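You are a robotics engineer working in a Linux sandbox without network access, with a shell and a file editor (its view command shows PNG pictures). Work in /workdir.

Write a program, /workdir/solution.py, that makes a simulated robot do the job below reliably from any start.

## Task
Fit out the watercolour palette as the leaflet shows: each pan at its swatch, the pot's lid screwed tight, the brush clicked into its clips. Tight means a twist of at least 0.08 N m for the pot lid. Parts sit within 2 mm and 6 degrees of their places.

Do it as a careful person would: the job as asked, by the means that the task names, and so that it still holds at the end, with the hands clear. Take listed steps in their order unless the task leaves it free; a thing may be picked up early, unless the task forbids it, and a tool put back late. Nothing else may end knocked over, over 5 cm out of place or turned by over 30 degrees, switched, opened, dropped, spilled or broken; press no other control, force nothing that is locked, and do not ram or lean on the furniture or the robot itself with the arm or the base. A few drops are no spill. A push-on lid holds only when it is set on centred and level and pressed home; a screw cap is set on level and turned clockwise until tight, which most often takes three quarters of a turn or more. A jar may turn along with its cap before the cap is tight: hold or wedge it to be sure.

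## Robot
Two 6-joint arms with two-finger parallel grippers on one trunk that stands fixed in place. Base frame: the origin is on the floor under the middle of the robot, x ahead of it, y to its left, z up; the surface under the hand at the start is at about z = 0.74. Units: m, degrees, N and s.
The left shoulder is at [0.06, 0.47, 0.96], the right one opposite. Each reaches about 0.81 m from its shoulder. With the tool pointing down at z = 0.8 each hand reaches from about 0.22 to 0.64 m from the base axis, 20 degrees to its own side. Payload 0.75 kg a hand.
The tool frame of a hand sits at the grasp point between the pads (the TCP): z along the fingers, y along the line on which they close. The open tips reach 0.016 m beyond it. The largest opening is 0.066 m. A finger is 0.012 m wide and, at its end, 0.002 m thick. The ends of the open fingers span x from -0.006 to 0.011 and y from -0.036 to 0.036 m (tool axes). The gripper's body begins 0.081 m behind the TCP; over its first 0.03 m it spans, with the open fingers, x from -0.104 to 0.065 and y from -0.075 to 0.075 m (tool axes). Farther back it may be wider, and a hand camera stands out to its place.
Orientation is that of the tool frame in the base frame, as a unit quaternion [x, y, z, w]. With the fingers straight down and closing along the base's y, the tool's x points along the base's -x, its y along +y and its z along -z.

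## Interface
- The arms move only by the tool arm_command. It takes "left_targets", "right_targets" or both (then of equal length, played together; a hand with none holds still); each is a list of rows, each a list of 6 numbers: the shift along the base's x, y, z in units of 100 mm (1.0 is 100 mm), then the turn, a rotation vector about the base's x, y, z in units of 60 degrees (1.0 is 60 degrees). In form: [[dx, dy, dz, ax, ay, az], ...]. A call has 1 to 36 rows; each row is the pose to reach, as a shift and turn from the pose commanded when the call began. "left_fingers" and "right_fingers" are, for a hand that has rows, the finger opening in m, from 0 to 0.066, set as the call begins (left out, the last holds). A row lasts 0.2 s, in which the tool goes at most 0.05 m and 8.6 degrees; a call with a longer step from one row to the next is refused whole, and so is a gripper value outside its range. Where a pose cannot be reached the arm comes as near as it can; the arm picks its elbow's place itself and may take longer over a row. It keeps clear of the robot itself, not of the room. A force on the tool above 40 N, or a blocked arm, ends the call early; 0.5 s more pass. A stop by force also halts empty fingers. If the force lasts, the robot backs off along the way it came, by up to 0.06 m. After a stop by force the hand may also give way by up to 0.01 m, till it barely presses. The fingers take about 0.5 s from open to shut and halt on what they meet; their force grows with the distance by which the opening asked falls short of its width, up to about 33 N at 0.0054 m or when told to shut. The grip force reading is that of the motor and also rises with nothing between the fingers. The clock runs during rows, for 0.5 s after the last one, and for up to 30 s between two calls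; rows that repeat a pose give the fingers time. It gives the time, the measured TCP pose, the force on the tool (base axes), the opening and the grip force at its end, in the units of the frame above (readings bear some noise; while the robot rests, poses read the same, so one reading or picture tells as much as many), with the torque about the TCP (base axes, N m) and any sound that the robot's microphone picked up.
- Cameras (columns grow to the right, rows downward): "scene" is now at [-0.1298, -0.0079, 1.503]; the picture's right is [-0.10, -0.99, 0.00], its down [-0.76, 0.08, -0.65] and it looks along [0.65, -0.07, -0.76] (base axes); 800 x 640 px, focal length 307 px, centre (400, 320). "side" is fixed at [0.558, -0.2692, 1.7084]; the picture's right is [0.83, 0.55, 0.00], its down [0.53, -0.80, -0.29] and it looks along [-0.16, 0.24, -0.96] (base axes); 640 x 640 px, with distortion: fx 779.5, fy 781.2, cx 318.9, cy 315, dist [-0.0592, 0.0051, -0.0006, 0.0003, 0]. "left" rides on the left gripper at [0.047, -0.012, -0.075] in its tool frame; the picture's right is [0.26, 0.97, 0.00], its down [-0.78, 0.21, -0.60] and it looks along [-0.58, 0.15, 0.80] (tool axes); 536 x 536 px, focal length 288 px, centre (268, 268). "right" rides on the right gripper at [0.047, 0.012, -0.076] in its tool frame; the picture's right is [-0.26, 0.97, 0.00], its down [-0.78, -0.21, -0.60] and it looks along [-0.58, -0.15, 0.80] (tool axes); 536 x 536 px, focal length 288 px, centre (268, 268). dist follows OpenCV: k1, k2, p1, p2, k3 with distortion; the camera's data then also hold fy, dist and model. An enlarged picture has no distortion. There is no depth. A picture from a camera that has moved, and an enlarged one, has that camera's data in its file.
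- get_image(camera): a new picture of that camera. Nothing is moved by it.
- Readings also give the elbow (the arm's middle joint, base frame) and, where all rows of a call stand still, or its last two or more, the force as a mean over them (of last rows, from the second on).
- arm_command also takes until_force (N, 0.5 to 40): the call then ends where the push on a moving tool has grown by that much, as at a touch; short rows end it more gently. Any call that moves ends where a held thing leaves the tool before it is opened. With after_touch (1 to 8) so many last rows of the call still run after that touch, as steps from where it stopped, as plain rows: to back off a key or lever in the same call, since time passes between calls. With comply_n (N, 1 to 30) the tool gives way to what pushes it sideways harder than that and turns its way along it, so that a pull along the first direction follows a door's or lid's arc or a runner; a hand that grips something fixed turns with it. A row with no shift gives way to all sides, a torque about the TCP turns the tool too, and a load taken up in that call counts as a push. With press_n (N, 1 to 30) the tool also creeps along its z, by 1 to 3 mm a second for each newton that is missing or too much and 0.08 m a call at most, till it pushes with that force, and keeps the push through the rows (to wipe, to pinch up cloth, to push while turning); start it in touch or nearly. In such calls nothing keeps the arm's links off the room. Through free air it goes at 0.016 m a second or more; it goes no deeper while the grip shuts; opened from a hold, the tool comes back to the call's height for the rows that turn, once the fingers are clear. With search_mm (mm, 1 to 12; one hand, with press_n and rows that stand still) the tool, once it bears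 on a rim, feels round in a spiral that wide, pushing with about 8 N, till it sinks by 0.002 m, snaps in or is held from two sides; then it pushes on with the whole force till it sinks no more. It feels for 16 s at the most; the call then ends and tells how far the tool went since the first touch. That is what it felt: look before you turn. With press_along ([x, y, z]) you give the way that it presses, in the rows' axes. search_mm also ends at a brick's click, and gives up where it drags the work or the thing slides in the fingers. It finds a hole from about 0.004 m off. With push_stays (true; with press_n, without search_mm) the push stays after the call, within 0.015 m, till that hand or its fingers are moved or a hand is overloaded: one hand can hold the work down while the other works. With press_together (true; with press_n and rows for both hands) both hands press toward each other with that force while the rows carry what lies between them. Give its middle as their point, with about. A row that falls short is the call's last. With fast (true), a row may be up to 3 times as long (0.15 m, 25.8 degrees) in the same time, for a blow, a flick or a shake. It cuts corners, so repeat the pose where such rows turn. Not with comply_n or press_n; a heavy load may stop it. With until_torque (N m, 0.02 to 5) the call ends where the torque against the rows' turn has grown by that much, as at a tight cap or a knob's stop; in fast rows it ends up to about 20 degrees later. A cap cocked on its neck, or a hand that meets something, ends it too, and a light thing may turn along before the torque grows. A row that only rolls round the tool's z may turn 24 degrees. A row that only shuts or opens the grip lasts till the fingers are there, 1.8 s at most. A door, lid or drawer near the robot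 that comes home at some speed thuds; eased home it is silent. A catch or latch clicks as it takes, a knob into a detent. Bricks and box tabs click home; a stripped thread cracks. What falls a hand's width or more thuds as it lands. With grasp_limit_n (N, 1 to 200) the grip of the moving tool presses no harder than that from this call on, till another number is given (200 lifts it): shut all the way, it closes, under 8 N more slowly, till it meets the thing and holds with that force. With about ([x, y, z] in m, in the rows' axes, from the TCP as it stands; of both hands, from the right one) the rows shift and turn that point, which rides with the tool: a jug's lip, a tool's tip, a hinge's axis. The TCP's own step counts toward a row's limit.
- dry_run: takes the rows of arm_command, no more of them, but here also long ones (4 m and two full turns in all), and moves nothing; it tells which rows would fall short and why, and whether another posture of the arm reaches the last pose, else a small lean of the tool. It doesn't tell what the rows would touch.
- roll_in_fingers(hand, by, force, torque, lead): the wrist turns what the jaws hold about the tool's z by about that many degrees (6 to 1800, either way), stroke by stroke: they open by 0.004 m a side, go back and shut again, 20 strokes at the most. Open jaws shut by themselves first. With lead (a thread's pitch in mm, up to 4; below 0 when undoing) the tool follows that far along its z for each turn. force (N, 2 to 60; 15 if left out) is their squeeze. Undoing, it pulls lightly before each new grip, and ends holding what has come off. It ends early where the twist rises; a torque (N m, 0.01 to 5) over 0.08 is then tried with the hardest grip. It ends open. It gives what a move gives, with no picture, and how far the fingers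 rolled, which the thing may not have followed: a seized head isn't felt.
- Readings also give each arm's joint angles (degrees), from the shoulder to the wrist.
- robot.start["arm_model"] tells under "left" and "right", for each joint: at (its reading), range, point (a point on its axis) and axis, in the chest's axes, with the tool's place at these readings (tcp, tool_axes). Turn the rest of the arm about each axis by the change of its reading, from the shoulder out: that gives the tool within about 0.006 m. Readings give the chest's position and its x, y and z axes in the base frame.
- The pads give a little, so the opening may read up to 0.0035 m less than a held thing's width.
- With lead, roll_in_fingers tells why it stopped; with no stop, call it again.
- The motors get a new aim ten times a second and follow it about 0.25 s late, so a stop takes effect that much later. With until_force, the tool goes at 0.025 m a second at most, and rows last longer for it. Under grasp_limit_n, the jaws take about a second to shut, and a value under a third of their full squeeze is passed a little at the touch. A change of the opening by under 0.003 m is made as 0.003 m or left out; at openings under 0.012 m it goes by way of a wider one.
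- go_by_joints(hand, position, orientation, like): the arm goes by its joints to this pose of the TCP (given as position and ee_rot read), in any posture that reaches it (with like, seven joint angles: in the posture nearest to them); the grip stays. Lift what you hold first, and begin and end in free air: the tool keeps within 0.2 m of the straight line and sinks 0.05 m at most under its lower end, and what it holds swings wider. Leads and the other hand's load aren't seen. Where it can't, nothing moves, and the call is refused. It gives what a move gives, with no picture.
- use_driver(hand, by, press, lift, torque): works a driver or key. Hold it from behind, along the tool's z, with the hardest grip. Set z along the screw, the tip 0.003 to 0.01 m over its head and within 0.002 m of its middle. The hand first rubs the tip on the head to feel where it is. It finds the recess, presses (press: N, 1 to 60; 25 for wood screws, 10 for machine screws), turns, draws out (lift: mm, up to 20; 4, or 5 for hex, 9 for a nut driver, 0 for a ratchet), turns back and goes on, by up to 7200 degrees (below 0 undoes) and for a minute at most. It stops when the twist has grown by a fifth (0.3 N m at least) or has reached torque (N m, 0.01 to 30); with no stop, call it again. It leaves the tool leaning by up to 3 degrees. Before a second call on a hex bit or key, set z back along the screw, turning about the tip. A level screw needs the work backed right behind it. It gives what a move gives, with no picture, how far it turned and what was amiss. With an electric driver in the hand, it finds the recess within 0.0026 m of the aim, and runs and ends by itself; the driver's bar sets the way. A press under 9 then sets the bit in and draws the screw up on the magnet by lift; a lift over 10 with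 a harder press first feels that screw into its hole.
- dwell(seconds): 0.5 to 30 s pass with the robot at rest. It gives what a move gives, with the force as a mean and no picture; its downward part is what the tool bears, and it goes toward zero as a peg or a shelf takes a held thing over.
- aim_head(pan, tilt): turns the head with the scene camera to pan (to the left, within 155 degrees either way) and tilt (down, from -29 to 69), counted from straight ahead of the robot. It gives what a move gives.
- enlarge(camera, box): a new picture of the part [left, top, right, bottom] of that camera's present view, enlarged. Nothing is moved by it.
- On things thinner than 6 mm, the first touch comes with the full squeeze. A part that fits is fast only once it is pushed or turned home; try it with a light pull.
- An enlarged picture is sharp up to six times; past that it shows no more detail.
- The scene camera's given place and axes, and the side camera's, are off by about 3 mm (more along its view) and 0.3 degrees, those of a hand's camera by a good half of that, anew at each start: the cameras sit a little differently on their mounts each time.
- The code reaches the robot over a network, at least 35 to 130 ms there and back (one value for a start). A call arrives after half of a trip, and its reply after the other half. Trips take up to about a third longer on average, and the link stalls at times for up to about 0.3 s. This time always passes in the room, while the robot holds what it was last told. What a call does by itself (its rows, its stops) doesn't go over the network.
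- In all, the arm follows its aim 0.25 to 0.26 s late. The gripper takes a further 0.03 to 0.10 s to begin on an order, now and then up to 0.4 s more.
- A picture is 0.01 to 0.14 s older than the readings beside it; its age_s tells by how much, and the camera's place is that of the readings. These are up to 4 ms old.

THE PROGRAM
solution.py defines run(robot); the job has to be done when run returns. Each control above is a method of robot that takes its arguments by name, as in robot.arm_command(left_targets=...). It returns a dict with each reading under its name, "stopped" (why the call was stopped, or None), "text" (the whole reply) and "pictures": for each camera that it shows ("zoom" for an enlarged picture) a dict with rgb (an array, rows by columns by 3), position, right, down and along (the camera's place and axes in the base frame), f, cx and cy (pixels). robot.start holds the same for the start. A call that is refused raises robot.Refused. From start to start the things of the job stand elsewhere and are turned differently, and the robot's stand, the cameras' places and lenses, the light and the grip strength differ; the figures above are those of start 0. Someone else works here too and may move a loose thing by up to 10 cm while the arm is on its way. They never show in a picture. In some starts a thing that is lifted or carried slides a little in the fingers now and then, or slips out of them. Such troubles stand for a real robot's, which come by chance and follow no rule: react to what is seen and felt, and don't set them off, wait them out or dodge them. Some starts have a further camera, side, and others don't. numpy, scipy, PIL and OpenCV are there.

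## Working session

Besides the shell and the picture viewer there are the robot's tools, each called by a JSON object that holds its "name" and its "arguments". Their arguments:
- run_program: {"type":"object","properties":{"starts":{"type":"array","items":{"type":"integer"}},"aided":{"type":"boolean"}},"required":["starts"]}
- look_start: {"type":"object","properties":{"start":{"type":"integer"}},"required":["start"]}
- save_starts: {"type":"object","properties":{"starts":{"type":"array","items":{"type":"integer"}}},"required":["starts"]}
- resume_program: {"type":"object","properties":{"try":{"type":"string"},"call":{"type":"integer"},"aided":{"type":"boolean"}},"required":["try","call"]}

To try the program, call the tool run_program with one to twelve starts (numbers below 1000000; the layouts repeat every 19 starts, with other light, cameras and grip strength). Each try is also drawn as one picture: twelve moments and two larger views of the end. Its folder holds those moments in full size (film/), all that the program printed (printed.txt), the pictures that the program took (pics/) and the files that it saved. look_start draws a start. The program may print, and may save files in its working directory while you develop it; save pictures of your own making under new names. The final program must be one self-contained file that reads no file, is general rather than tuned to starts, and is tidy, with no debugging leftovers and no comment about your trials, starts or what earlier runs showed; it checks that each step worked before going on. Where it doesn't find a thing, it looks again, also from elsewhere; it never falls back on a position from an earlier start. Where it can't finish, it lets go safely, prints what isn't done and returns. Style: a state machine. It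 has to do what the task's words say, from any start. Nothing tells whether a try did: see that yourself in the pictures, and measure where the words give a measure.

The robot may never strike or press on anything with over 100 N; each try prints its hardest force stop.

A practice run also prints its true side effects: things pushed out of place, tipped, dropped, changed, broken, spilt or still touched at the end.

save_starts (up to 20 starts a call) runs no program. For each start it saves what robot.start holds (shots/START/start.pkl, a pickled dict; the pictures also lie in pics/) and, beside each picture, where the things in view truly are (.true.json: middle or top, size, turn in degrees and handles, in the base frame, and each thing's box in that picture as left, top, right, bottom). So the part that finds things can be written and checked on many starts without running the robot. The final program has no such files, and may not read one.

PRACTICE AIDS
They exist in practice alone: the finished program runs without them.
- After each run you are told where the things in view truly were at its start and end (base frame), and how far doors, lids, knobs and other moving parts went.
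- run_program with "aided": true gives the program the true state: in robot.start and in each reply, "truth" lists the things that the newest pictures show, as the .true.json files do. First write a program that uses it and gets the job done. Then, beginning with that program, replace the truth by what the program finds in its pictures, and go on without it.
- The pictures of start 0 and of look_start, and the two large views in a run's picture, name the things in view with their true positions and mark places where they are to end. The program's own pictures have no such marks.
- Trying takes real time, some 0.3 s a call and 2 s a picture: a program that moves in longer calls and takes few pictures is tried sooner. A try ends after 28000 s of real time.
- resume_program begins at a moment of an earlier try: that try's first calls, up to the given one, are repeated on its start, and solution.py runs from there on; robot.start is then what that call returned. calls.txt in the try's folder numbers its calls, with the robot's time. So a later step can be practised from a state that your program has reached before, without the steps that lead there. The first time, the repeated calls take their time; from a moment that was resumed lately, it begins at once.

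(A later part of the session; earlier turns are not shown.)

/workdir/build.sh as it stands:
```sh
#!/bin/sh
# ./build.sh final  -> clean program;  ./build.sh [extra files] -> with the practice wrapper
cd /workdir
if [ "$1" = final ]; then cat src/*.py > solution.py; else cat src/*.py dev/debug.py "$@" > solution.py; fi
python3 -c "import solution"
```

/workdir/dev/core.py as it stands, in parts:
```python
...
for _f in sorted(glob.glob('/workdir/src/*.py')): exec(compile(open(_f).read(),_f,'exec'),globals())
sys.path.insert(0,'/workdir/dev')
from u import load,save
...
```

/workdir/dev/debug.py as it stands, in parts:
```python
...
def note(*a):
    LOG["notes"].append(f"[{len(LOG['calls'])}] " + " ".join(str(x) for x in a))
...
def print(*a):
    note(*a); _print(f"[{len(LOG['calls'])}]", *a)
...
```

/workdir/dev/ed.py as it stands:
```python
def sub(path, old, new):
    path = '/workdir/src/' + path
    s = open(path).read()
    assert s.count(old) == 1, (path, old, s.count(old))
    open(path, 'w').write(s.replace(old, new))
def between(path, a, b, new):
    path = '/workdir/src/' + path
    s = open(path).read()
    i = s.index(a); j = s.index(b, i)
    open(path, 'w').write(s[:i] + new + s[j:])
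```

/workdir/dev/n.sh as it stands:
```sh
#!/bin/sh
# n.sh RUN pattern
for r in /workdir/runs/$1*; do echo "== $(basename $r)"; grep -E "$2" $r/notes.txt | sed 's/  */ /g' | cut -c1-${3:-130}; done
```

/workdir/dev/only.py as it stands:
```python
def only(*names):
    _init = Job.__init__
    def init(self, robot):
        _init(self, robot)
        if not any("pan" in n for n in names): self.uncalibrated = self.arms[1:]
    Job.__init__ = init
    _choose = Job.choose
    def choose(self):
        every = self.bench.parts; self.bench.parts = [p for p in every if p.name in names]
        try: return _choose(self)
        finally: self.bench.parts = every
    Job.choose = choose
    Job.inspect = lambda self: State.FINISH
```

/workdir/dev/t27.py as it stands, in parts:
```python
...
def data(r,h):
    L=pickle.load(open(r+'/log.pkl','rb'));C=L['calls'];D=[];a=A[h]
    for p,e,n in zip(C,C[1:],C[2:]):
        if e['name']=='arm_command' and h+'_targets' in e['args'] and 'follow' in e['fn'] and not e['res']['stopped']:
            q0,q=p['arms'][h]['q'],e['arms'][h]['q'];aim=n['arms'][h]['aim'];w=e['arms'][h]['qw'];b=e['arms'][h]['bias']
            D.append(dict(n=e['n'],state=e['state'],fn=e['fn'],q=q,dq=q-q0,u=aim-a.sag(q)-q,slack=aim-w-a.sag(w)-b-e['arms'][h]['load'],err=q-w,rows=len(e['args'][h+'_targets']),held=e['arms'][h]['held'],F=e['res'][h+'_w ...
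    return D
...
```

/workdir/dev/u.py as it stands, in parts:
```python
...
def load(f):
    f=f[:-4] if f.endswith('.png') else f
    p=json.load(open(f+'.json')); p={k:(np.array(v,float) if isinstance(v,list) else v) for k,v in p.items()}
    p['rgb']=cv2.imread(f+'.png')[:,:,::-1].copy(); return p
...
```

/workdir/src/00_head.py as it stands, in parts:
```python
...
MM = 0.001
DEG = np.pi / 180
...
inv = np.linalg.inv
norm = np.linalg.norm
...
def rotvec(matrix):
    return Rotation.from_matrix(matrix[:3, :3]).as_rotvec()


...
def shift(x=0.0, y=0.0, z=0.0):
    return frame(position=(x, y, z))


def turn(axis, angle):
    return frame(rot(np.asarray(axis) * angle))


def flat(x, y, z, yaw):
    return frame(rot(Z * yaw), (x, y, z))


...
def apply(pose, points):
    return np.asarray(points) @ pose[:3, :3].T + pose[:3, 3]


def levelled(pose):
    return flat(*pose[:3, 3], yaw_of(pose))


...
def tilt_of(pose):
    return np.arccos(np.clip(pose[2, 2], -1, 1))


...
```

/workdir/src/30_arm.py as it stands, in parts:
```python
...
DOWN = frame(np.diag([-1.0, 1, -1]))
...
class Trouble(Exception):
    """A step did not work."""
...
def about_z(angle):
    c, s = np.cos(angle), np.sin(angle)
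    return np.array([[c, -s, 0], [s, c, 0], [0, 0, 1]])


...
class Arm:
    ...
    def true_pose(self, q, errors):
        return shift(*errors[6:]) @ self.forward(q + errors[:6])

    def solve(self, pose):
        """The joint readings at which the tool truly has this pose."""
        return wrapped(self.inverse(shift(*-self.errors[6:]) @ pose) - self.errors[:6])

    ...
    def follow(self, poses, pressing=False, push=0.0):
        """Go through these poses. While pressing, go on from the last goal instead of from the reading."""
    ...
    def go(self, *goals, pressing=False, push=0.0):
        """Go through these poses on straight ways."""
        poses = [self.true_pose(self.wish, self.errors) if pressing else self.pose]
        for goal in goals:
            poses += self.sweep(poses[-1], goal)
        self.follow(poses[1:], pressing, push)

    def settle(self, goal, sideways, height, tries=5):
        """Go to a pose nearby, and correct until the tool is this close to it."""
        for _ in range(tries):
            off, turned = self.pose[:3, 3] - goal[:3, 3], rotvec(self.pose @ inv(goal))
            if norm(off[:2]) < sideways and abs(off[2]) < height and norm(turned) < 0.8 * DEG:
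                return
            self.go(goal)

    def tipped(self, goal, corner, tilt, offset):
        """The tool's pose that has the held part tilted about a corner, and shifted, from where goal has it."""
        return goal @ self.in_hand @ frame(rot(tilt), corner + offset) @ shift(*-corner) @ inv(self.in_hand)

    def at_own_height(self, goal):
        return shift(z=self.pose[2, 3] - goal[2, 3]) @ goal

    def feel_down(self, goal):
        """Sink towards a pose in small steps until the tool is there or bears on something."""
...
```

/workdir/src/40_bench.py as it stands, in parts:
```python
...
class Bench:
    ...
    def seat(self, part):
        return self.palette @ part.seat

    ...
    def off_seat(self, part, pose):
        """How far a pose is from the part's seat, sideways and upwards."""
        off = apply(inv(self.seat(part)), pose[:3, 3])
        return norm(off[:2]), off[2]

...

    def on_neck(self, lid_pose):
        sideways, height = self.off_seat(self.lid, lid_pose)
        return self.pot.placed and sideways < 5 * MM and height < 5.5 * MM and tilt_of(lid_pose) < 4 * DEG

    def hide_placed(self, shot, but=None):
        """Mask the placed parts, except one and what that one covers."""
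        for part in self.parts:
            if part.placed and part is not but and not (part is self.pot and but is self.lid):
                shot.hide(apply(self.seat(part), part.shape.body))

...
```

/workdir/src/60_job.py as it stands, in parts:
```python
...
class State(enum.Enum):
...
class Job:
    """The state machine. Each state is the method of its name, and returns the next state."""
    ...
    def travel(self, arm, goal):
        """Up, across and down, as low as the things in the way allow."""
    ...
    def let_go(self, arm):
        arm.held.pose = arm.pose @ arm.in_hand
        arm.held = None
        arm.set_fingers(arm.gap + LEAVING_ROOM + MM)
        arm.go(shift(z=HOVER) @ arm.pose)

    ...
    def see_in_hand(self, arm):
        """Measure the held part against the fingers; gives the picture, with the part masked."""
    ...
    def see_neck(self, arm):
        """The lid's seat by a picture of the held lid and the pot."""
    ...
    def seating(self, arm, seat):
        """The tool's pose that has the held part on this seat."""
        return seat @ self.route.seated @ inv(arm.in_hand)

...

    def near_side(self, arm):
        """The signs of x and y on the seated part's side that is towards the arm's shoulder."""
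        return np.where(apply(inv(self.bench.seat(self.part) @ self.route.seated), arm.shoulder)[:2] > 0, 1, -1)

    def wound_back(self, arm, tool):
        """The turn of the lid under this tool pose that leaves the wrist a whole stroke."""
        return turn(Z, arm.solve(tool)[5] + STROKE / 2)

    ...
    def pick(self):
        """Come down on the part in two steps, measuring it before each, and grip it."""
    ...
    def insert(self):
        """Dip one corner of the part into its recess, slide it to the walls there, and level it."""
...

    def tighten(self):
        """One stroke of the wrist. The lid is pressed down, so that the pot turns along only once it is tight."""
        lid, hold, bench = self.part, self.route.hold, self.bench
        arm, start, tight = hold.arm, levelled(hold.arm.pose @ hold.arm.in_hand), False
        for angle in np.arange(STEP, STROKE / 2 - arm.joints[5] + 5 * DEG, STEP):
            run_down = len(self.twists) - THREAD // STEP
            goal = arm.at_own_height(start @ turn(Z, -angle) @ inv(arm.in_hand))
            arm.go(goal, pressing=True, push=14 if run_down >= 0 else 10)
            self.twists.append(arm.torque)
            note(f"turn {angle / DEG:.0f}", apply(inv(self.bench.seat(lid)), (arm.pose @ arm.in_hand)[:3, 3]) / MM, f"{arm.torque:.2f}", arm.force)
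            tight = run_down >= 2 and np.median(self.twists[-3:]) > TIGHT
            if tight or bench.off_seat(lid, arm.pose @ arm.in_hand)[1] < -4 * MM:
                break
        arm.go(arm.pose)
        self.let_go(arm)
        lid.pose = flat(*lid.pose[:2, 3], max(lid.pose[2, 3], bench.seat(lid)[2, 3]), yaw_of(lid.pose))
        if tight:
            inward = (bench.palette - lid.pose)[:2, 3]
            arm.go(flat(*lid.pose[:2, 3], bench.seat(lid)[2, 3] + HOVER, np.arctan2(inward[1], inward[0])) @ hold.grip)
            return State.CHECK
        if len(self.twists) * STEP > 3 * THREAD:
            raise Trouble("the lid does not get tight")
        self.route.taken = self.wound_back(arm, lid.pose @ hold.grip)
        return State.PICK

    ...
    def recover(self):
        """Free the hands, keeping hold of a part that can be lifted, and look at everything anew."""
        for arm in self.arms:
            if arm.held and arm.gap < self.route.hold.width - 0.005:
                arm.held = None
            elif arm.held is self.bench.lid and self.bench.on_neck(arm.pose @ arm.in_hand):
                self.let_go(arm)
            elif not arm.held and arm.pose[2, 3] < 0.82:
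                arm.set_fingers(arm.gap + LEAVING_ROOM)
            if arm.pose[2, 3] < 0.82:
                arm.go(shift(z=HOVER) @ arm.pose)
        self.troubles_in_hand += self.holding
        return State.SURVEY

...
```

```bash
cd /workdir && cat > dev/t28.py <<'EOF'
from t27 import *
r=glob.glob(f'/workdir/runs/{sys.argv[1]}*')[0];h=sys.argv[2];a,b=int(sys.argv[3]),int(sys.argv[4])
for d in data(r,h):
    if a<=d['n']<=b: print(d['n'],[x for x in d['fn'] if x not in('g','run','follow','command','go')][-1][:6],d['rows'],*[f"| {d['dq'][j]/DEG:6.2f} u{d['u'][j]/DEG:5.2f} e{d['err'][j]/DEG:5.2f}" for j in (0,1,2,4)],'F%.0f'%d['F'][2])
EOF
python3 dev/t28.py 022_start0 right 26 90
```

```text
27 travel 19 | -19.86 u 0.07 e-0.24 | -21.16 u 0.88 e-0.21 |  42.03 u 0.41 e-0.05 | -20.83 u-0.56 e 0.32 F3
29 settle 2 |   0.42 u 0.41 e-0.30 |   4.00 u 1.09 e-0.34 |   0.77 u 0.20 e 0.21 |  -4.86 u-0.46 e 0.10 F3
31 settle 2 |   0.30 u 0.45 e-0.07 |   2.84 u 1.13 e-0.23 |  -0.07 u-0.33 e 0.01 |  -3.29 u-0.05 e-0.34 F4
32 settle 2 |   0.47 u 0.05 e 0.40 |   0.25 u 1.09 e 0.02 |   0.05 u-0.39 e 0.06 |   0.17 u 0.31 e-0.17 F1
34 travel 26 |  15.99 u 0.18 e-4.23 |   2.75 u 0.63 e-5.94 | -23.40 u-0.14 e10.90 |  20.69 u-0.45 e-4.40 F-0
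35 travel 12 |   4.31 u 0.03 e 0.07 |   6.10 u 0.70 e 0.16 | -11.02 u-0.22 e-0.13 |   5.10 u-0.53 e 0.70 F1
37 put_on 4 |  -6.30 u-0.03 e-0.10 |   4.59 u 0.62 e 0.20 |  -5.98 u 0.03 e 0.29 |   0.05 u-0.91 e 0.56 F2
38 settle 2 |   0.18 u 0.03 e 0.08 |  -0.05 u-0.72 e 0.09 |  -0.69 u 0.04 e-0.42 |  -0.61 u-0.84 e 0.01 F-4
39 settle 2 |  -0.01 u-0.20 e 0.07 |  -0.03 u-0.79 e 0.07 |   0.07 u 0.71 e-0.34 |  -0.13 u-0.72 e-0.12 F-4
40 settle 2 |  -0.18 u-0.09 e-0.11 |  -0.17 u-0.68 e-0.11 |   0.75 u 0.27 e 0.41 |   0.09 u-0.01 e-0.03 F-4
41 settle 2 |   0.04 u 0.17 e-0.07 |  -0.03 u 0.75 e-0.14 |  -0.14 u-0.56 e 0.26 |   0.21 u-0.19 e 0.17 F0
42 settle 2 |   0.15 u 0.09 e 0.08 |   0.15 u 0.79 e 0.01 |  -0.75 u-0.05 e-0.49 |   0.06 u-0.71 e 0.23 F0
43 feel_d 2 |  -0.02 u-0.18 e 0.06 |   0.02 u 0.65 e 0.03 |   0.48 u 0.41 e-0.01 |  -0.57 u-0.36 e-0.34 F2
44 feel_d 2 |  -0.03 u-0.21 e 0.03 |   0.21 u 0.79 e-0.01 |  -0.02 u 0.51 e-0.10 |   0.26 u-0.27 e 0.22 F2
45 feel_d 2 |  -0.05 u-0.19 e-0.02 |   0.12 u 0.85 e-0.06 |   0.07 u 0.58 e-0.07 |  -0.32 u-0.62 e 0.11 F2
46 feel_d 2 |   0.01 u 0.10 e-0.01 |   0.32 u 0.72 e 0.13 |   0.04 u 0.64 e-0.07 |  -0.11 u-0.77 e 0.16 F4
47 put_on 4 |   0.27 u 0.46 e-0.36 |   0.17 u 0.97 e-0.18 |  -0.22 u-0.22 e-0.02 |  -0.22 u-0.98 e 0.24 F5
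48 put_on 3 |   2.07 u 0.47 e-0.37 |   0.62 u 1.02 e-0.23 |  -1.60 u 0.08 e-0.32 |   1.42 u-0.64 e 0.50 F4
49 put_on 4 |   1.95 u 0.14 e-0.26 |   0.52 u 1.14 e-0.55 |  -1.24 u 0.67 e-0.25 |   1.29 u-0.73 e 0.19 F9
51 put_on 2 |   0.01 u 0.12 e 0.01 |  -1.08 u-1.11 e 0.50 |  -1.01 u 0.25 e-0.50 |   2.47 u-0.51 e 0.37 F-5
52 travel 16 |   6.21 u 0.17 e-0.07 |   0.41 u 0.58 e 0.08 |  -0.00 u 0.89 e-0.37 |   0.44 u-0.85 e 0.22 F2
54 put_on 4 |  -3.72 u-0.17 e 0.06 |  -5.28 u 0.42 e 0.23 |  11.47 u 0.87 e-0.24 | -15.02 u-0.77 e 0.08 F2
55 settle 2 |  -0.08 u-0.15 e-0.02 |  -0.11 u-0.88 e 0.06 |   0.33 u 0.77 e 0.08 |  -0.29 u-0.63 e-0.14 F-3
56 feel_d 2 |   0.05 u 0.07 e 0.03 |   0.20 u 0.64 e-0.07 |   0.04 u 0.75 e 0.03 |  -0.39 u-0.56 e-0.11 F3
57 feel_d 2 |  -0.07 u-0.08 e-0.04 |   0.27 u 0.62 e 0.02 |   0.05 u 0.71 e 0.03 |  -0.25 u-0.50 e-0.14 F2
58 feel_d 2 |   0.15 u-0.00 e 0.11 |   0.17 u 0.70 e-0.09 |   0.00 u 0.74 e-0.03 |  -0.12 u-0.69 e 0.08 F4
59 put_on 4 |  -0.39 u 0.13 e-0.25 |   0.43 u 1.15 e-0.49 |  -1.05 u-0.20 e 0.22 |   0.74 u-0.62 e 0.35 F6
60 put_on 3 |  -0.18 u 0.19 e-0.31 |   2.27 u 1.30 e-0.70 |  -4.79 u-0.04 e 0.06 |   6.46 u-0.49 e 0.22 F8
61 put_on 4 |   0.01 u 0.15 e-0.20 |   2.15 u 0.18 e-1.02 |  -4.29 u 0.54 e 0.13 |   6.49 u-1.06 e 0.39 F0
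63 put_on 2 |  -0.06 u 0.21 e-0.06 |  -1.44 u-0.98 e 0.15 |  -1.14 u 0.63 e-0.61 |   2.78 u-0.94 e 0.67 F-5
64 travel 7 |   4.58 u 0.09 e 0.04 |   1.22 u 0.81 e-0.28 |  -0.46 u 0.66 e 0.13 |  -0.43 u-0.75 e-0.04 F3
66 put_on 4 |  -4.57 u 0.17 e-0.28 |  -3.57 u 0.32 e 0.29 |   8.21 u 1.17 e-0.42 | -10.42 u-1.23 e 0.45 F2
67 settle 2 |   0.27 u 0.19 e-0.01 |  -0.30 u-0.80 e-0.07 |   0.74 u 0.82 e 0.31 |  -0.92 u-0.78 e-0.40 F-4
68 feel_d 2 |   0.02 u 0.19 e 0.00 |   0.13 u 0.80 e-0.25 |   0.02 u-0.10 e 0.24 |   0.04 u-0.63 e 0.03 F1
69 feel_d 2 |  -0.02 u 0.18 e-0.02 |   0.34 u 0.82 e-0.04 |  -0.24 u-0.06 e-0.03 |  -0.11 u-0.89 e 0.08 F2
70 feel_d 2 |   0.14 u 0.07 e 0.12 |   0.25 u 0.78 e 0.02 |  -0.09 u 0.89 e-0.16 |  -0.32 u-0.87 e-0.01 F6
71 put_on 4 |  -0.01 u-0.18 e 0.14 |   0.36 u 1.30 e-0.59 |  -0.83 u-0.17 e 0.31 |   0.44 u-0.51 e 0.11 F8
72 put_on 3 |  -0.32 u 0.06 e-0.10 |   1.63 u 1.33 e-0.70 |  -3.26 u-0.02 e 0.17 |   4.14 u-0.30 e-0.10 F7
73 put_on 4 |  -0.01 u 0.09 e-0.05 |   1.40 u 0.03 e-0.89 |  -2.76 u 0.64 e 0.15 |   4.03 u-0.63 e-0.17 F3
75 put_on 2 |   0.02 u 0.06 e 0.02 |  -1.53 u-0.91 e 0.06 |  -0.44 u 0.05 e 0.09 |   2.28 u-0.57 e 0.17 F-6
76 travel 16 |   1.08 u-0.06 e 0.24 |  -5.77 u 0.57 e-0.04 |  11.83 u 0.78 e-0.02 |  -8.95 u-0.92 e 0.08 F4
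78 put_on 4 |  -6.41 u-0.18 e 0.08 |   3.71 u 0.56 e-0.01 |  -4.99 u 0.35 e 0.41 |  -0.86 u-0.81 e-0.05 F3
79 settle 2 |  -0.07 u-0.18 e 0.00 |   0.14 u 0.49 e 0.07 |  -0.53 u 0.16 e-0.14 |  -0.13 u-0.73 e-0.11 F1
80 settle 2 |  -0.14 u-0.05 e-0.13 |   0.03 u-0.40 e 0.09 |   0.00 u 0.83 e-0.13 |   0.19 u-0.50 e 0.08 F-2
81 settle 2 |   0.16 u 0.10 e 0.03 |   0.04 u-1.03 e 0.14 |   0.04 u 0.92 e-0.10 |   0.10 u-1.02 e 0.18 F-5
82 feel_d 2 |   0.04 u-0.17 e 0.07 |  -0.10 u 0.75 e-0.29 |   0.47 u 0.62 e 0.29 |  -1.01 u-0.57 e-0.42 F3
83 feel_d 2 |  -0.11 u-0.13 e-0.04 |   0.55 u 0.57 e 0.16 |  -0.16 u-0.07 e 0.11 |   0.21 u-0.29 e-0.09 F1
84 put_on 4 |   0.43 u 0.35 e-0.23 |   0.53 u 0.53 e 0.02 |  -0.55 u 0.08 e-0.12 |  -0.06 u-1.16 e 0.28 F3
85 put_on 3 |   2.23 u 0.21 e-0.09 |   0.68 u 0.65 e-0.12 |  -1.36 u-0.04 e 0.06 |   1.37 u-0.46 e-0.02 F0
86 put_on 4 |   1.93 u-0.10 e 0.00 |   0.80 u 0.54 e-0.30 |  -1.28 u 0.45 e 0.30 |   1.80 u-0.55 e-0.33 F1
88 put_on 2 |   0.02 u-0.13 e 0.02 |  -1.81 u-0.79 e-0.14 |  -0.17 u-0.18 e 0.29 |   2.35 u-0.70 e 0.22 F-6
89 travel 16 |   5.40 u 0.06 e 0.06 |   2.99 u 0.56 e-0.05 |  -5.27 u 0.68 e 0.00 |   6.14 u-0.62 e-0.32 F2
```

```bash
cd /workdir && cat > dev/x7.py <<'EOF'
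only("pot", "lid")
RNG = np.random.default_rng(2); CNT = [0]
def put_on(self):
    arm, lid, bench = self.route.hold.arm, self.part, self.bench
    while CNT[0] < 16:
        v = CNT[0] % 2; CNT[0] += 1
        self.route.seated = turn(Z, arm.solve(bench.seat(lid) @ inv(arm.in_hand))[5] + 160 * DEG)
        self.travel(arm, shift(z=0.02) @ self.seating(arm, bench.seat(lid)) @ shift(x=-0.036))
        try: true = self.seating(arm, self.see_neck(arm))
        except Trouble: raise RuntimeError("lost")
        if tilt_of(true @ DOWN) > 5 * DEG:
            self.troubles, self.troubles_in_hand = 0, 5; CNT[0] -= 1
            raise Trouble("the lid has tipped in the fingers")
        a = RNG.uniform(0, 6.28); e = np.array([np.cos(a), np.sin(a), 0]) * RNG.uniform(0.5, 1.3) * MM
        goal = true @ arm.in_hand @ shift(*e) @ inv(arm.in_hand)
        side = self.near_side(arm)[1]
        corner = np.array([0, 18.5 * side, -13]) * MM
        T = (9, 14)[v]
        def tool(outward, height, share=1.0):
            return arm.tipped(goal, corner, -share * side * T * DEG * X, np.array([0, side * outward, height]) * MM)
        tr = []
        def log():
            p = inv(true @ arm.in_hand) @ arm.pose @ arm.in_hand
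            c = (apply(p, corner) - corner) / MM
            tr.append(f"{c[0]:.1f},{c[1] * side:.1f},{c[2]:.1f},F{arm.force:.0f}")
        arm.go(tool(3, 17), tool(3, 12))
        arm.settle(tool(3, 11.5), MM, 1.5 * MM)
        arm.feel_down(tool(3, 7.3)); log()
        arm.go(tool(-1.5, 5.5))
        arm.settle(tool(-1.5, 5), MM, MM, 2); log()
        arm.go(tool(-1.5, 4.5, 0.5)); log()
        arm.go(tool(-0.7, 4.2, 0)); log()
        arm.feel_down(goal); log()
        h0 = arm.in_hand
        self.see_in_hand(arm)
        ok = bench.on_neck(arm.pose @ arm.in_hand)
        note("TRY", v, "ok " if ok else "BAD", f"e {e[0] / MM:.1f},{e[1] * side / MM:.1f} |", " ".join(tr), f"pitch {rotvec(arm.in_hand @ inv(h0))[1] / DEG:.1f}")
        if ok:
            start = levelled(arm.pose @ arm.in_hand)
            arm.go(arm.at_own_height(start @ turn(Z, 8 * DEG) @ inv(arm.in_hand)), pressing=True, push=8)
            arm.go(arm.pose); self.let_go(arm)
            self.route.taken = turn(Z, arm.solve(levelled(lid.pose) @ self.route.hold.grip)[5] + 40 * DEG)
            self.pick()
            start = levelled(arm.pose @ arm.in_hand)
            for k in (1, 2, 3):
                arm.go(arm.at_own_height(start @ turn(Z, 40 * k * DEG) @ inv(arm.in_hand)), pressing=True, push=7)
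            note("undone", apply(inv(self.bench.seat(lid)), (arm.pose @ arm.in_hand)[:3, 3]) / MM)
            arm.go(arm.pose)
        arm.go(shift(z=15 * MM) @ arm.pose)
    raise RuntimeError("done")
Job.put_on = put_on
EOF
./build.sh dev/only.py dev/x7.py
```

```text
(no output)
```

{"name": "run_program", "arguments": {"starts": [0,9], "aided": true}}

```text
start 0: the program ran to its end; ended at 154 s after 101 calls; force stops 0; side effects: wc lid is still touched; picture: runs/023_start0/film.png
truly, at the start (base frame, m): watercolour palette middle [0.425, -0.052, 0.748], turned -90.0 degrees; paint pan middle [0.427, 0.194, 0.747], turned -132.0 degrees; paint pan middle [0.382, 0.134, 0.747], turned -66.0 degrees; paint pan middle [0.515, 0.13, 0.747], turned 42.0 degrees; paint pan middle [0.24, 0.167, 0.747], turned -173.0 degrees; paint pan middle [0.324, 0.186, 0.747], turned 129.0 degrees; paint pan middle [0.503, 0.217, 0.747], turned -152.0 degrees; paint pan middle [0.281, 0.253, 0.747], turned -100.0 degrees; paint pan middle [0.452, 0.117, 0.747], turned 52.0 degrees; mixing dish middle [0.52, -0.226, 0.748], turned 1.0 degrees; water pot middle [0.397, -0.234, 0.759], turned -22.0 degrees; pot lid middle [0.31, -0.332, 0.746], turned 164.0 degrees; travel brush middle [0.239, -0.191, 0.752], turned -101.0 degrees; brush rest middle [0.24, -0.187, 0.746], turned -101.0 degrees; mould rib middle [0.282, 0.355, 0.747], turned -90.0 degrees; mould rib middle [0.282, 0.4, 0.747], turned -90.0 degrees
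truly, at the end (base frame, m): watercolour palette middle [0.425, -0.053, 0.748], turned -90.0 degrees; paint pan middle [0.427, 0.194, 0.747], turned -132.0 degrees; paint pan middle [0.382, 0.134, 0.747], turned -66.0 degrees; paint pan middle [0.515, 0.13, 0.747], turned 42.0 degrees; paint pan middle [0.24, 0.167, 0.747], turned -173.0 degrees; paint pan middle [0.324, 0.186, 0.747], turned 129.0 degrees; paint pan middle [0.503, 0.217, 0.747], turned -152.0 degrees; paint pan middle [0.281, 0.253, 0.747], turned -100.0 degrees; paint pan middle [0.452, 0.117, 0.747], turned 52.0 degrees; mixing dish middle [0.52, -0.226, 0.748], turned 1.0 degrees; water pot middle [0.334, -0.143, 0.783], turned 10.0 degrees; pot lid middle [0.333, -0.144, 0.804], turned 142.0 degrees; travel brush middle [0.239, -0.191, 0.752], turned -101.0 degrees; brush rest middle [0.24, -0.187, 0.746], turned -101.0 degrees; mould rib middle [0.282, 0.445, 0.747], turned -90.0 degrees; mould rib middle [0.282, 0.4, 0.747], turned -90.0 degrees
[55] put_on: the right hand can't reach its goal
Traceback (most recent call last):
  File "solution.py", line 1610, in put_on
    try: true = self.seating(arm, self.see_neck(arm))
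                                  ~~~~~~~~~~~~~^^^^^
  File "solution.py", line 1241, in see_neck
    raise Trouble("the pot is not where it was")
<run_path>.Trouble: the pot is not where it was

During handling of the above exception, another exception occurred:

Traceback (most recent call last):
  File "solution.py", line 1584, in run
    _run(robot)
    ~~~~^^^^^^^
  File "solution.py", line 1537, in run
    Job(robot).run()
    ~~~~~~~~~~~~~~^^
  File "solution.py", line 1105, in run
    state = getattr(self, state.name.lower())()
  File "solution.py", line 1611, in put_on
    except Trouble: raise RuntimeError("lost")
                    ^^^^^^^^^^^^^^^^^^^^^^^^^^
RuntimeError: lost

start 9: the program ran to its end; ended at 110 s after 66 calls; force stops 0; side effects: wc lid is still touched; picture: runs/023_start9/film.png
truly, at the start (base frame, m): watercolour palette middle [0.42, -0.05, 0.748], turned -90.0 degrees; paint pan middle [0.42, 0.2, 0.747], turned -71.0 degrees; paint pan middle [0.391, 0.123, 0.747], turned 136.0 degrees; paint pan middle [0.552, 0.174, 0.747], turned -41.0 degrees; paint pan middle [0.231, 0.088, 0.747], turned 161.0 degrees; paint pan middle [0.246, 0.188, 0.747], turned -120.0 degrees; paint pan middle [0.518, 0.117, 0.747], turned 117.0 degrees; paint pan middle [0.255, 0.284, 0.747], turned 173.0 degrees; paint pan middle [0.487, 0.216, 0.747], turned 129.0 degrees; mixing dish middle [0.517, -0.285, 0.748], turned -122.0 degrees; water pot middle [0.407, -0.231, 0.759], turned -73.0 degrees; pot lid middle [0.399, -0.325, 0.746], turned 170.0 degrees; travel brush middle [0.232, -0.211, 0.752], turned -81.0 degrees; brush rest middle [0.232, -0.207, 0.746], turned -81.0 degrees; mould rib middle [0.282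, 0.355, 0.747], turned -90.0 degrees; deckle frame middle [0.47, 0.405, 0.746], turned -90.0 degrees
truly, at the end (base frame, m): watercolour palette middle [0.419, -0.05, 0.748], turned -90.0 degrees; paint pan middle [0.42, 0.2, 0.747], turned -71.0 degrees; paint pan middle [0.391, 0.123, 0.747], turned 136.0 degrees; paint pan middle [0.552, 0.174, 0.747], turned -41.0 degrees; paint pan middle [0.231, 0.088, 0.747], turned 161.0 degrees; paint pan middle [0.246, 0.188, 0.747], turned -120.0 degrees; paint pan middle [0.518, 0.117, 0.747], turned 117.0 degrees; paint pan middle [0.255, 0.284, 0.747], turned 173.0 degrees; paint pan middle [0.487, 0.216, 0.747], turned 129.0 degrees; mixing dish middle [0.517, -0.285, 0.748], turned -122.0 degrees; water pot middle [0.329, -0.14, 0.784], turned -44.0 degrees; pot lid middle [0.328, -0.141, 0.805], turned 145.0 degrees; travel brush middle [0.232, -0.211, 0.752], turned -81.0 degrees; brush rest middle [0.232, -0.207, 0.746], turned -81.0 degrees; mould rib middle [0.282, 0.4, 0.747], turned -90.0 degrees; mould rib middle [0.282, 0.445, 0.747], turned -90.0 degrees
Traceback (most recent call last):
  File "solution.py", line 1610, in put_on
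    try: true = self.seating(arm, self.see_neck(arm))
                                  ~~~~~~~~~~~~~^^^^^
  File "solution.py", line 1241, in see_neck
    raise Trouble("the pot is not where it was")
<run_path>.Trouble: the pot is not where it was

During handling of the above exception, another exception occurred:

Traceback (most recent call last):
  File "solution.py", line 1584, in run
    _run(robot)
    ~~~~^^^^^^^
  File "solution.py", line 1537, in run
    Job(robot).run()
    ~~~~~~~~~~~~~~^^
  File "solution.py", line 1105, in run
    state = getattr(self, state.name.lower())()
  File "solution.py", line 1611, in put_on
    except Trouble: raise RuntimeError("lost")
                    ^^^^^^^^^^^^^^^^^^^^^^^^^^
RuntimeError: lost
```

```bash
cd /workdir && dev/n.sh 023 "TRY|undone|put_on" 170
```

```text
== 023_start0
[52] TRY 0 BAD e -0.1,0.7 | 0.5,3.5,6.0,F3 -1.6,0.4,6.0,F6 -1.9,0.2,6.2,F4 -2.8,-1.1,8.6,F7 -1.6,0.1,8.5,F12 pitch -1.1
[55] put_on: the right hand can't reach its goal
[83] TRY 0 ok e -0.9,-0.6 | -0.3,2.4,5.5,F4 -2.0,-1.0,5.9,F6 -2.8,-0.5,5.9,F6 -3.0,-3.2,8.0,F10 -0.8,-0.8,3.4,F12 pitch -1.3
[97] undone [-0.87 0.29 3.87]
== 023_start9
[48] TRY 0 ok e -0.1,0.7 | 1.6,3.9,7.2,F2 1.7,-0.5,4.1,F-4 0.4,-1.1,4.5,F2 1.1,-0.1,5.8,F1 -1.9,-0.2,4.3,F10 pitch -2.9
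[62] undone [ 1.55 -1.08 4.07]
```

```bash
cd /workdir && cat > dev/x8.py <<'EOF'
only("pot")
RNG = np.random.default_rng(2)
def choose(self):
    arm = self.arms[1]
    def miss(goal):
        q = arm.joints
        for _ in range(3):
            p = arm.true_pose(q, arm.errors); q[1] += (p - goal)[2, 3] / norm(p[:2, 3] - arm.shoulder[:2])
        return (about_z(-q[0]) @ (goal - arm.true_pose(q, arm.errors))[:3, 3])[:2]
    def nudge(*d):
        arm.follow([arm.true_pose(arm.joints + d, arm.errors)])
    for t in range(18):
        v = t % 3
        goal = flat(0.36 + RNG.uniform(-.02, .06), -0.127 + RNG.uniform(-.01, .01), 0.80, 0) @ DOWN
        q = arm.solve(goal); q[5] = -160 * DEG; goal = arm.true_pose(q, arm.errors)
        hover = arm.true_pose(q - [0, 0.6 * DEG, 0, 0, 0, 0], arm.errors)
        arm.go(shift(z=.015) @ goal @ shift(x=-.036))
        arm.go(shift(z=.008) @ hover, hover)
        tr = []; reach = norm(goal[:2, 3] - arm.shoulder[:2])
        for k in range(10):
            m = miss(goal); tr.append(f"{m[0] / MM:.1f},{m[1] / MM:.1f}")
            if norm(m) < 0.45 * MM: break
            r, s = m * (abs(m) > 0.3 * MM)
            if v == 0: nudge(s / reach, 0, 0, 0, -r / arm.length, 0)
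            elif v == 1: nudge(s / reach, 0, -r / 0.36, 0, 0, 0)
            elif r: arm.go(hover)
            else: nudge(s / reach, 0, 0, 0, 0, 0)
        tr.append("|")
        for k in range(8):
            h = (arm.pose - goal)[2, 3]; m = miss(goal); tr.append(f"{h / MM:.1f}:{m[0] / MM:.1f},{m[1] / MM:.1f}")
            if h < -1.5 * MM: break
            nudge(0, 0.4 * DEG, 0, 0, 0, 0)
        note("TRY", v, *tr)
    return State.END
Job.choose = choose
EOF
./build.sh dev/only.py dev/x8.py
```

```text
(no output)
```

{"name": "run_program", "arguments": {"starts": [0], "aided": true}}

```text
start 0: the program ran to its end; ended at 200 s after 169 calls; force stops 0; side effects: none; picture: runs/024_start0/film.png
truly, at the start (base frame, m): watercolour palette middle [0.425, -0.052, 0.748], turned -90.0 degrees; paint pan middle [0.427, 0.194, 0.747], turned -132.0 degrees; paint pan middle [0.382, 0.134, 0.747], turned -66.0 degrees; paint pan middle [0.515, 0.13, 0.747], turned 42.0 degrees; paint pan middle [0.24, 0.167, 0.747], turned -173.0 degrees; paint pan middle [0.324, 0.186, 0.747], turned 129.0 degrees; paint pan middle [0.503, 0.217, 0.747], turned -152.0 degrees; paint pan middle [0.281, 0.253, 0.747], turned -100.0 degrees; paint pan middle [0.452, 0.117, 0.747], turned 52.0 degrees; mixing dish middle [0.52, -0.226, 0.748], turned 1.0 degrees; water pot middle [0.397, -0.234, 0.759], turned -22.0 degrees; pot lid middle [0.31, -0.332, 0.746], turned 164.0 degrees; travel brush middle [0.239, -0.191, 0.752], turned -101.0 degrees; brush rest middle [0.24, -0.187, 0.746], turned -101.0 degrees; mould rib middle [0.282, 0.355, 0.747], turned -90.0 degrees; mould rib middle [0.282, 0.4, 0.747], turned -90.0 degrees
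truly, at the end (base frame, m): watercolour palette middle [0.425, -0.052, 0.748], turned -90.0 degrees; paint pan middle [0.427, 0.194, 0.747], turned -132.0 degrees; paint pan middle [0.382, 0.134, 0.747], turned -66.0 degrees; paint pan middle [0.515, 0.13, 0.747], turned 42.0 degrees; paint pan middle [0.24, 0.167, 0.747], turned -173.0 degrees; paint pan middle [0.324, 0.186, 0.747], turned 129.0 degrees; paint pan middle [0.503, 0.217, 0.747], turned -152.0 degrees; paint pan middle [0.281, 0.253, 0.747], turned -100.0 degrees; paint pan middle [0.452, 0.117, 0.747], turned 52.0 degrees; mixing dish middle [0.52, -0.226, 0.748], turned 1.0 degrees; water pot middle [0.397, -0.234, 0.759], turned -22.0 degrees; pot lid middle [0.31, -0.332, 0.746], turned 164.0 degrees; travel brush middle [0.239, -0.191, 0.752], turned -101.0 degrees; brush rest middle [0.24, -0.187, 0.746], turned -101.0 degrees; mould rib middle [0.282, 0.445, 0.747], turned -90.0 degrees; mould rib middle [0.282, 0.4, 0.747], turned -90.0 degrees
[169] Not done: pan 1, pan 2, pan 3, pan 4, pan 5, pan 6, pan 7, pan 8, mixing dish, pot, lid, brush
```

```bash
cd /workdir && dev/n.sh 024 "TRY|:" 200 | sort -k3,3 -s
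```

```text
== 024_start0
[17] TRY 0 4.1,-0.1 -0.6,-0.3 0.2,-0.8 0.2,-0.3 | 2.4:0.2,-0.3 -0.5:1.3,-0.3 -2.0:0.5,-0.3
[46] TRY 0 2.1,0.2 1.0,-0.1 -0.6,0.2 -0.6,0.2 -0.0,0.3 | 3.3:-0.0,0.3 0.2:0.3,0.5 -2.9:0.8,0.4
[73] TRY 0 2.1,0.6 -0.7,0.2 -0.8,-0.4 -0.8,-0.4 0.2,-0.1 | 2.7:0.2,-0.1 0.1:1.3,-0.0 -1.4:0.9,0.0 -4.7:1.5,-0.2
[96] TRY 0 3.0,0.8 -0.9,0.2 -0.6,0.1 1.2,-0.5 0.9,-0.4 0.3,-0.2 | 3.3:0.3,-0.2 1.3:-1.6,-0.2 -1.4:-2.4,0.0 -6.3:-3.3,1.2
[125] TRY 0 4.1,1.1 -0.8,1.1 -0.4,-0.8 -0.5,-0.8 -0.3,-0.4 -0.1,-0.4 | 2.2:-0.1,-0.4 -0.7:-0.1,0.3 -2.7:-0.4,0.7
[147] TRY 0 2.7,-0.6 0.1,-0.4 | 2.3:0.1,-0.4 -0.6:-0.9,-0.3 -3.6:-1.0,0.5
[31] TRY 1 2.0,0.9 -2.4,-0.1 -2.6,-0.2 -1.1,-0.9 0.5,-0.8 0.9,-0.3 0.7,-0.3 -0.6,0.0 -0.6,0.2 -0.5,0.3 | 3.2:-0.3,0.3 -1.0:0.3,0.1 -4.9:1.5,-0.5
[56] TRY 1 1.3,-0.4 0.1,1.2 -0.1,0.8 -0.3,-1.0 -0.4,-1.0 -0.3,-0.3 | 3.6:-0.3,-0.3 1.2:0.2,0.8 0.2:0.1,0.7 -3.4:0.4,0.6
[80] TRY 1 3.4,0.3 0.6,-0.3 0.4,-0.2 | 3.9:0.4,-0.2 3.0:-0.1,-0.2 0.1:-0.5,-0.1 -2.6:-0.4,-0.3
[102] TRY 1 2.8,-0.8 -0.2,0.4 | 5.4:-0.2,0.4 3.5:-2.0,0.3 0.8:-2.1,0.3 -2.4:-2.6,0.2
[132] TRY 1 3.9,-0.0 0.5,0.5 0.2,-0.0 | 4.1:0.2,-0.0 1.9:-0.0,-0.7 0.8:-0.7,-0.7 -3.3:-0.8,-1.0
[162] TRY 1 2.6,-0.7 0.6,-0.4 -0.0,0.5 -0.3,0.6 -0.4,-1.7 -0.5,0.3 -0.5,0.3 -0.6,0.2 -0.4,0.3 1.1,0.3 | 3.2:0.9,0.5 1.9:0.6,1.3 -0.7:0.3,1.3 -3.3:-0.1,1.2
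[38] TRY 2 3.9,1.0 0.5,0.5 -0.4,-0.1 | 4.5:-0.4,-0.1 1.9:-1.6,-0.2 -0.9:-1.9,-0.4 -4.2:-1.8,-0.6
[64] TRY 2 2.6,-0.5 -1.8,1.4 -1.1,-0.0 -0.0,-0.2 | 4.5:-0.0,-0.2 2.4:-0.2,0.0 -1.3:0.4,0.4 -6.7:0.3,0.3
[86] TRY 2 2.3,0.8 -1.6,-0.4 -0.3,-0.2 | 5.2:-0.3,-0.2 1.5:0.1,0.6 -2.4:0.3,0.6
[116] TRY 2 1.8,0.1 -0.5,0.1 -1.0,0.2 -1.0,-0.1 -0.3,-0.4 1.3,0.1 -0.7,-0.3 0.5,-0.2 0.5,-0.5 0.0,0.3 | 5.1:0.0,0.3 2.1:-1.9,0.3 0.4:-1.7,0.3 -3.7:-1.9,0.4
[142] TRY 2 2.7,-0.7 -1.9,-0.3 -0.7,-0.6 1.3,-0.6 1.0,0.0 -0.0,-0.2 | 4.9:-0.0,-0.2 2.7:-1.2,0.2 0.9:-1.5,0.5 -2.9:-1.0,0.5
[169] TRY 2 1.8,-0.7 -0.8,0.1 -0.2,0.2 | 4.9:-0.2,0.2 3.1:0.8,0.1 -0.1:1.1,0.2 -3.8:1.5,0.3
[169] Not done: pan 1, pan 2, pan 3, pan 4, pan 5, pan 6, pan 7, pan 8, mixing dish, pot, lid, brush
```

```bash
cd /workdir && python3 dev/t28.py 024_start0 right 89 122 | cut -c1-130; python3 - <<'EOF'
import pickle,numpy as np
L=pickle.load(open('/workdir/runs/024_start0/log.pkl','rb'))
for e in L['calls'][88:102]:
    R=e['res'];print(e['n'],R['right_joint angles'],R['right_position'],R['right_wrist_force'],R['right_ft_torque'])
EOF
```

```text
89 nudge 2 |   0.13 u 0.08 e 0.03 |   0.17 u 0.58 e 0.17 |  -0.19 u 0.23 e-0.19 |  -0.85 u-0.85 e 0.00 F1
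90 nudge 2 |  -0.02 u 0.10 e-0.02 |  -0.00 u 0.58 e-0.00 |   0.00 u 0.23 e 0.00 |   0.10 u-0.24 e-0.17 F0
91 nudge 2 |   0.04 u 0.05 e 0.04 |  -0.07 u 0.65 e-0.07 |   0.16 u 0.07 e 0.16 |   0.26 u-0.34 e 0.10 F1
92 nudge 2 |  -0.02 u-0.17 e 0.05 |   0.03 u 0.62 e 0.03 |  -0.08 u 0.15 e-0.08 |   0.05 u-1.18 e 0.39 F2
93 nudge 2 |   0.01 u-0.23 e 0.06 |   0.03 u 0.59 e 0.03 |  -0.11 u 0.26 e-0.11 |  -0.02 u-1.40 e 0.24 F2
94 nudge 2 |  -0.03 u-0.20 e-0.03 |   0.32 u 0.68 e-0.08 |  -0.13 u 0.40 e-0.13 |  -0.35 u-1.05 e-0.35 F3
95 nudge 2 |   0.01 u-0.21 e 0.01 |   0.32 u 0.74 e-0.08 |   0.05 u 0.35 e 0.05 |  -0.31 u-0.73 e-0.31 F3
96 nudge 2 |  -0.04 u-0.17 e-0.04 |   0.64 u 0.49 e 0.24 |  -0.06 u 0.41 e-0.06 |  -0.14 u-0.59 e-0.14 F1
97 choose 3 |   2.16 u 0.30 e-0.21 |  -7.11 u-0.88 e 0.06 |   7.95 u 0.76 e-0.20 |  -0.64 u-0.78 e 0.03 F-2
98 choose 4 |  -1.13 u-0.22 e 0.14 |   6.09 u 0.63 e-0.07 |  -8.31 u 0.10 e 0.50 |   2.22 u-0.82 e 0.06 F2
99 nudge 2 |  -0.19 u-0.12 e-0.09 |   0.08 u 0.56 e 0.08 |  -0.65 u 0.05 e-0.21 |   0.11 u-0.94 e 0.11 F1
100 nudge 2 |   0.04 u-0.16 e 0.04 |   0.33 u 0.63 e-0.07 |  -0.18 u 0.24 e-0.18 |  -0.25 u-0.68 e-0.25 F2
101 nudge 2 |  -0.02 u-0.15 e-0.02 |   0.31 u 0.71 e-0.09 |   0.04 u 0.19 e 0.04 |  -0.10 u-0.58 e-0.10 F1
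102 nudge 2 |  -0.00 u-0.14 e-0.00 |   0.39 u 0.70 e-0.01 |   0.01 u 0.19 e 0.01 |  -0.15 u-0.43 e-0.15 F2
103 choose 2 |  -2.09 u 0.00 e-0.12 |  -1.83 u-1.09 e 0.30 |  -0.42 u 0.26 e-0.34 |   2.83 u-0.74 e 0.46 F-5
104 choose 4 |  -1.29 u-0.03 e-0.04 |   6.14 u 0.61 e-0.09 |  -9.52 u 0.48 e 0.16 |   2.72 u-1.09 e 0.29 F3
105 choose 2 |   0.02 u 0.18 e-0.02 |   0.12 u 0.58 e 0.03 |  -0.07 u-0.13 e 0.09 |  -0.56 u-0.80 e-0.26 F2
106 choose 2 |   0.05 u 0.15 e 0.03 |  -0.01 u 0.22 e 0.02 |  -0.34 u 0.12 e-0.24 |   0.31 u-0.45 e 0.05 F-1
107 choose 2 |  -0.07 u-0.02 e-0.04 |  -0.01 u-0.02 e 0.00 |   0.04 u 0.86 e-0.21 |  -0.04 u-0.82 e 0.01 F1
108 choose 2 |   0.14 u 0.07 e 0.10 |  -0.08 u 0.01 e-0.07 |   0.25 u 0.81 e 0.04 |  -0.16 u-0.66 e-0.15 F-1
109 choose 2 |  -0.14 u-0.04 e-0.04 |   0.05 u 0.58 e-0.03 |  -0.12 u 0.43 e-0.09 |   0.64 u-0.86 e 0.48 F0
110 choose 2 |   0.02 u 0.17 e-0.02 |   0.05 u 0.55 e 0.03 |   0.12 u 0.67 e 0.04 |  -0.74 u-0.63 e-0.26 F2
111 choose 2 |   0.16 u 0.03 e 0.14 |   0.02 u 0.21 e 0.05 |  -0.07 u 0.24 e-0.03 |   0.44 u-0.61 e 0.18 F0
112 choose 2 |  -0.04 u-0.20 e 0.11 |  -0.07 u-0.32 e-0.02 |   0.12 u 0.58 e 0.08 |  -0.16 u-0.89 e 0.02 F-2
113 choose 2 |  -0.26 u-0.05 e-0.15 |   0.08 u-0.09 e 0.06 |  -0.17 u 0.13 e-0.09 |   0.10 u-1.01 e 0.12 F-1
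114 nudge 2 |  -0.01 u-0.04 e-0.01 |   0.46 u 0.47 e 0.06 |  -0.24 u 0.37 e-0.24 |  -0.22 u-0.79 e-0.22 F1
115 nudge 2 |   0.02 u-0.06 e 0.02 |   0.13 u 0.78 e-0.27 |   0.12 u 0.25 e 0.12 |  -0.10 u-0.69 e-0.10 F1
116 nudge 2 |  -0.02 u-0.04 e-0.02 |   0.47 u 0.68 e 0.07 |   0.01 u 0.25 e 0.01 |  -0.07 u-0.62 e-0.07 F2
117 choose 4 |   5.98 u 0.05 e 0.08 | -12.14 u-0.79 e-0.04 |  18.28 u 0.78 e-0.04 |  -5.96 u-1.15 e 0.33 F-2
118 choose 4 |  -1.78 u 0.12 e-0.23 |   6.00 u 0.86 e-0.29 |  -8.01 u-0.33 e 1.07 |   1.56 u-0.51 e-0.39 F2
119 nudge 2 |   0.03 u 0.27 e-0.10 |   0.23 u 0.64 e 0.23 |  -0.31 u-0.02 e-0.31 |  -0.93 u-1.03 e 0.23 F2
120 nudge 2 |   0.25 u 0.16 e 0.11 |   0.02 u 0.61 e 0.02 |  -0.05 u 0.03 e-0.05 |   0.17 u-0.41 e-0.05 F1
121 nudge 2 |  -0.00 u-0.15 e 0.10 |   0.02 u 0.59 e 0.02 |  -0.04 u 0.07 e-0.04 |   0.02 u-0.32 e-0.09 F-0
122 nudge 2 |  -0.07 u-0.17 e 0.02 |   0.02 u 0.58 e 0.02 |  -0.03 u 0.10 e-0.03 |   0.11 u-0.29 e-0.04 F1
89 [46.4, 32.6, 0.0, 93.4, 2.2, 53.5, -160.0] [0.3705, -0.1352, 0.8049] [-2.1, -2.2, 0.6] [-0.14, 0.19, -0.04]
90 [46.4, 32.6, 0.0, 93.4, 2.2, 53.6, -160.1] [0.3702, -0.1354, 0.8049] [-0.4, -0.6, 0.1] [0.1, -0.02, -0.07]
91 [46.4, 32.6, 0.0, 93.4, 2.4, 54.0, -160.1] [0.3685, -0.1362, 0.8048] [-3.0, -3.8, 0.9] [0.1, -0.2, 0.0]
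92 [46.4, 32.6, 0.0, 93.3, 2.3, 54.0, -160.1] [0.3688, -0.1361, 0.8049] [-5.2, -4.4, 2.0] [-0.11, 0.24, -0.03]
93 [46.4, 32.7, 0.0, 93.2, 2.3, 54.0, -160.1] [0.3694, -0.1357, 0.8051] [-5.4, -5.7, 1.5] [-0.02, 0.13, -0.04]
94 [46.4, 32.9, 0.0, 93.2, 2.3, 53.5, -160.1] [0.3703, -0.1349, 0.8031] [-3.9, -3.3, 2.6] [-0.14, 0.2, 0.02]
95 [46.3, 33.3, 0.0, 93.2, 2.3, 53.3, -160.1] [0.3704, -0.1352, 0.8003] [-1.3, -1.7, 2.6] [-0.17, 0.2, -0.05]
96 [46.4, 33.9, 0.0, 93.2, 2.0, 53.2, -160.0] [0.3706, -0.1367, 0.7954] [-4.9, -4.7, 0.6] [0.18, -0.09, -0.03]
97 [48.6, 26.8, 0.0, 101.1, 2.4, 52.5, -158.6] [0.3356, -0.1479, 0.8171] [6.4, 6.6, -2.1] [-0.22, 0.11, 0.08]
98 [47.4, 33.0, 0.0, 92.7, 2.2, 54.8, -160.0] [0.3636, -0.1307, 0.805] [-5.4, -5.1, 1.7] [-0.11, 0.22, -0.05]
99 [47.2, 33.0, 0.0, 92.1, 2.3, 54.8, -160.2] [0.367, -0.1288, 0.8072] [-5.8, -5.0, 1.0] [-0.04, -0.01, 0.05]
100 [47.2, 33.2, 0.0, 92.1, 2.3, 54.5, -160.2] [0.3677, -0.1279, 0.8053] [-3.9, -3.7, 2.3] [-0.24, 0.08, 0.03]
101 [47.2, 33.6, 0.0, 92.0, 2.3, 54.4, -160.2] [0.3672, -0.1285, 0.8026] [-3.3, -4.9, 1.3] [0.09, -0.04, -0.01]
102 [47.2, 34.0, 0.0, 92.0, 2.3, 54.3, -160.2] [0.3667, -0.1289, 0.7994] [-4.1, -3.7, 1.6] [0.01, 0.05, -0.05]
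```

```bash
cd /workdir && python3 - <<'EOF'
import sys; sys.path.insert(0,'/workdir/dev')
from ed import *
between('60_job.py','''        side = self.near_side(arm)[1]
''','    def tighten(self):','''        near = self.towards_shoulder(arm)

        def tool(outward, height, share=1.0):
            return arm.tipped(goal, (18.5 * near - 13 * Z) * MM, share * 16 * DEG * np.cross(Z, near),
                              (outward * near + height * Z) * MM)

        def log(what): c = (18.5 * near - 13 * Z) * MM; c = (apply(inv(goal @ arm.in_hand) @ arm.pose @ arm.in_hand, c) - c) / MM; note("lid", what, f"{c @ near:.1f} {c @ np.cross(Z, near):.1f} {c[2]:.1f}", arm.force)  # note(
        arm.go(tool(4, 17), tool(4, 12), tool(4, 12))
        arm.settle(tool(4, 11), 1.5 * MM, 2 * MM)
        arm.feel_down(tool(4, 6.7))
        log("dipped")  # note(
        arm.go(tool(1, 5.6), tool(-2, 5.4), tool(-3, 5.3), pressing=True)
        log("pulled")  # note(
        arm.go(tool(-3, 5, 0.75), tool(-3, 4.6, 0.5), tool(-2.5, 4.2, 0.25), tool(-2, 3.8, 0), pressing=True)
        log("level")  # note(
        arm.feel_down(goal)
        log("down")  # note(
        self.see_in_hand(arm)
        if not bench.on_neck(arm.pose @ arm.in_hand):
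            raise Trouble("the lid is not on the pot's neck")
        self.twists = []
        return State.TIGHTEN

''')
between('60_job.py','    def near_side(self, arm):','    def wound_back','''    def towards_shoulder(self, arm):
        """The level direction to the arm's shoulder, in the frame of the part on its seat."""
        way = apply(inv(self.bench.seat(self.part) @ self.route.seated), arm.shoulder) * [1, 1, 0]
        return way / norm(way)

''')
sub('60_job.py','        side = self.near_side(arm)\n','        side = np.copysign(1, self.towards_shoulder(arm)[:2])\n')
between('40_bench.py','    def on_neck','    def hide_placed','''    def on_neck(self, lid_pose, highest=5.5 * MM):
        sideways, height = self.off_seat(self.lid, lid_pose)
        return self.pot.placed and sideways < 6 * MM and height < highest

''')
sub('60_job.py','''            elif arm.held is self.bench.lid and self.bench.on_neck(arm.pose @ arm.in_hand):''','''            elif arm.held is self.bench.lid and self.bench.on_neck(arm.pose @ arm.in_hand, 7 * MM):''')
EOF
cat > build.sh <<'EOF'
#!/bin/sh
# ./build.sh final  -> clean program;  ./build.sh [extra files] -> with the practice wrapper
cd /workdir
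if [ "$1" = final ]; then cat src/*.py | grep -v -E '(^ +note\(|# note\($)' > solution.py; else cat src/*.py dev/debug.py "$@" > solution.py; fi
python3 -c "import solution"
EOF
./build.sh final && grep -n "note(" solution.py; ./build.sh
```

```text
(no output)
```

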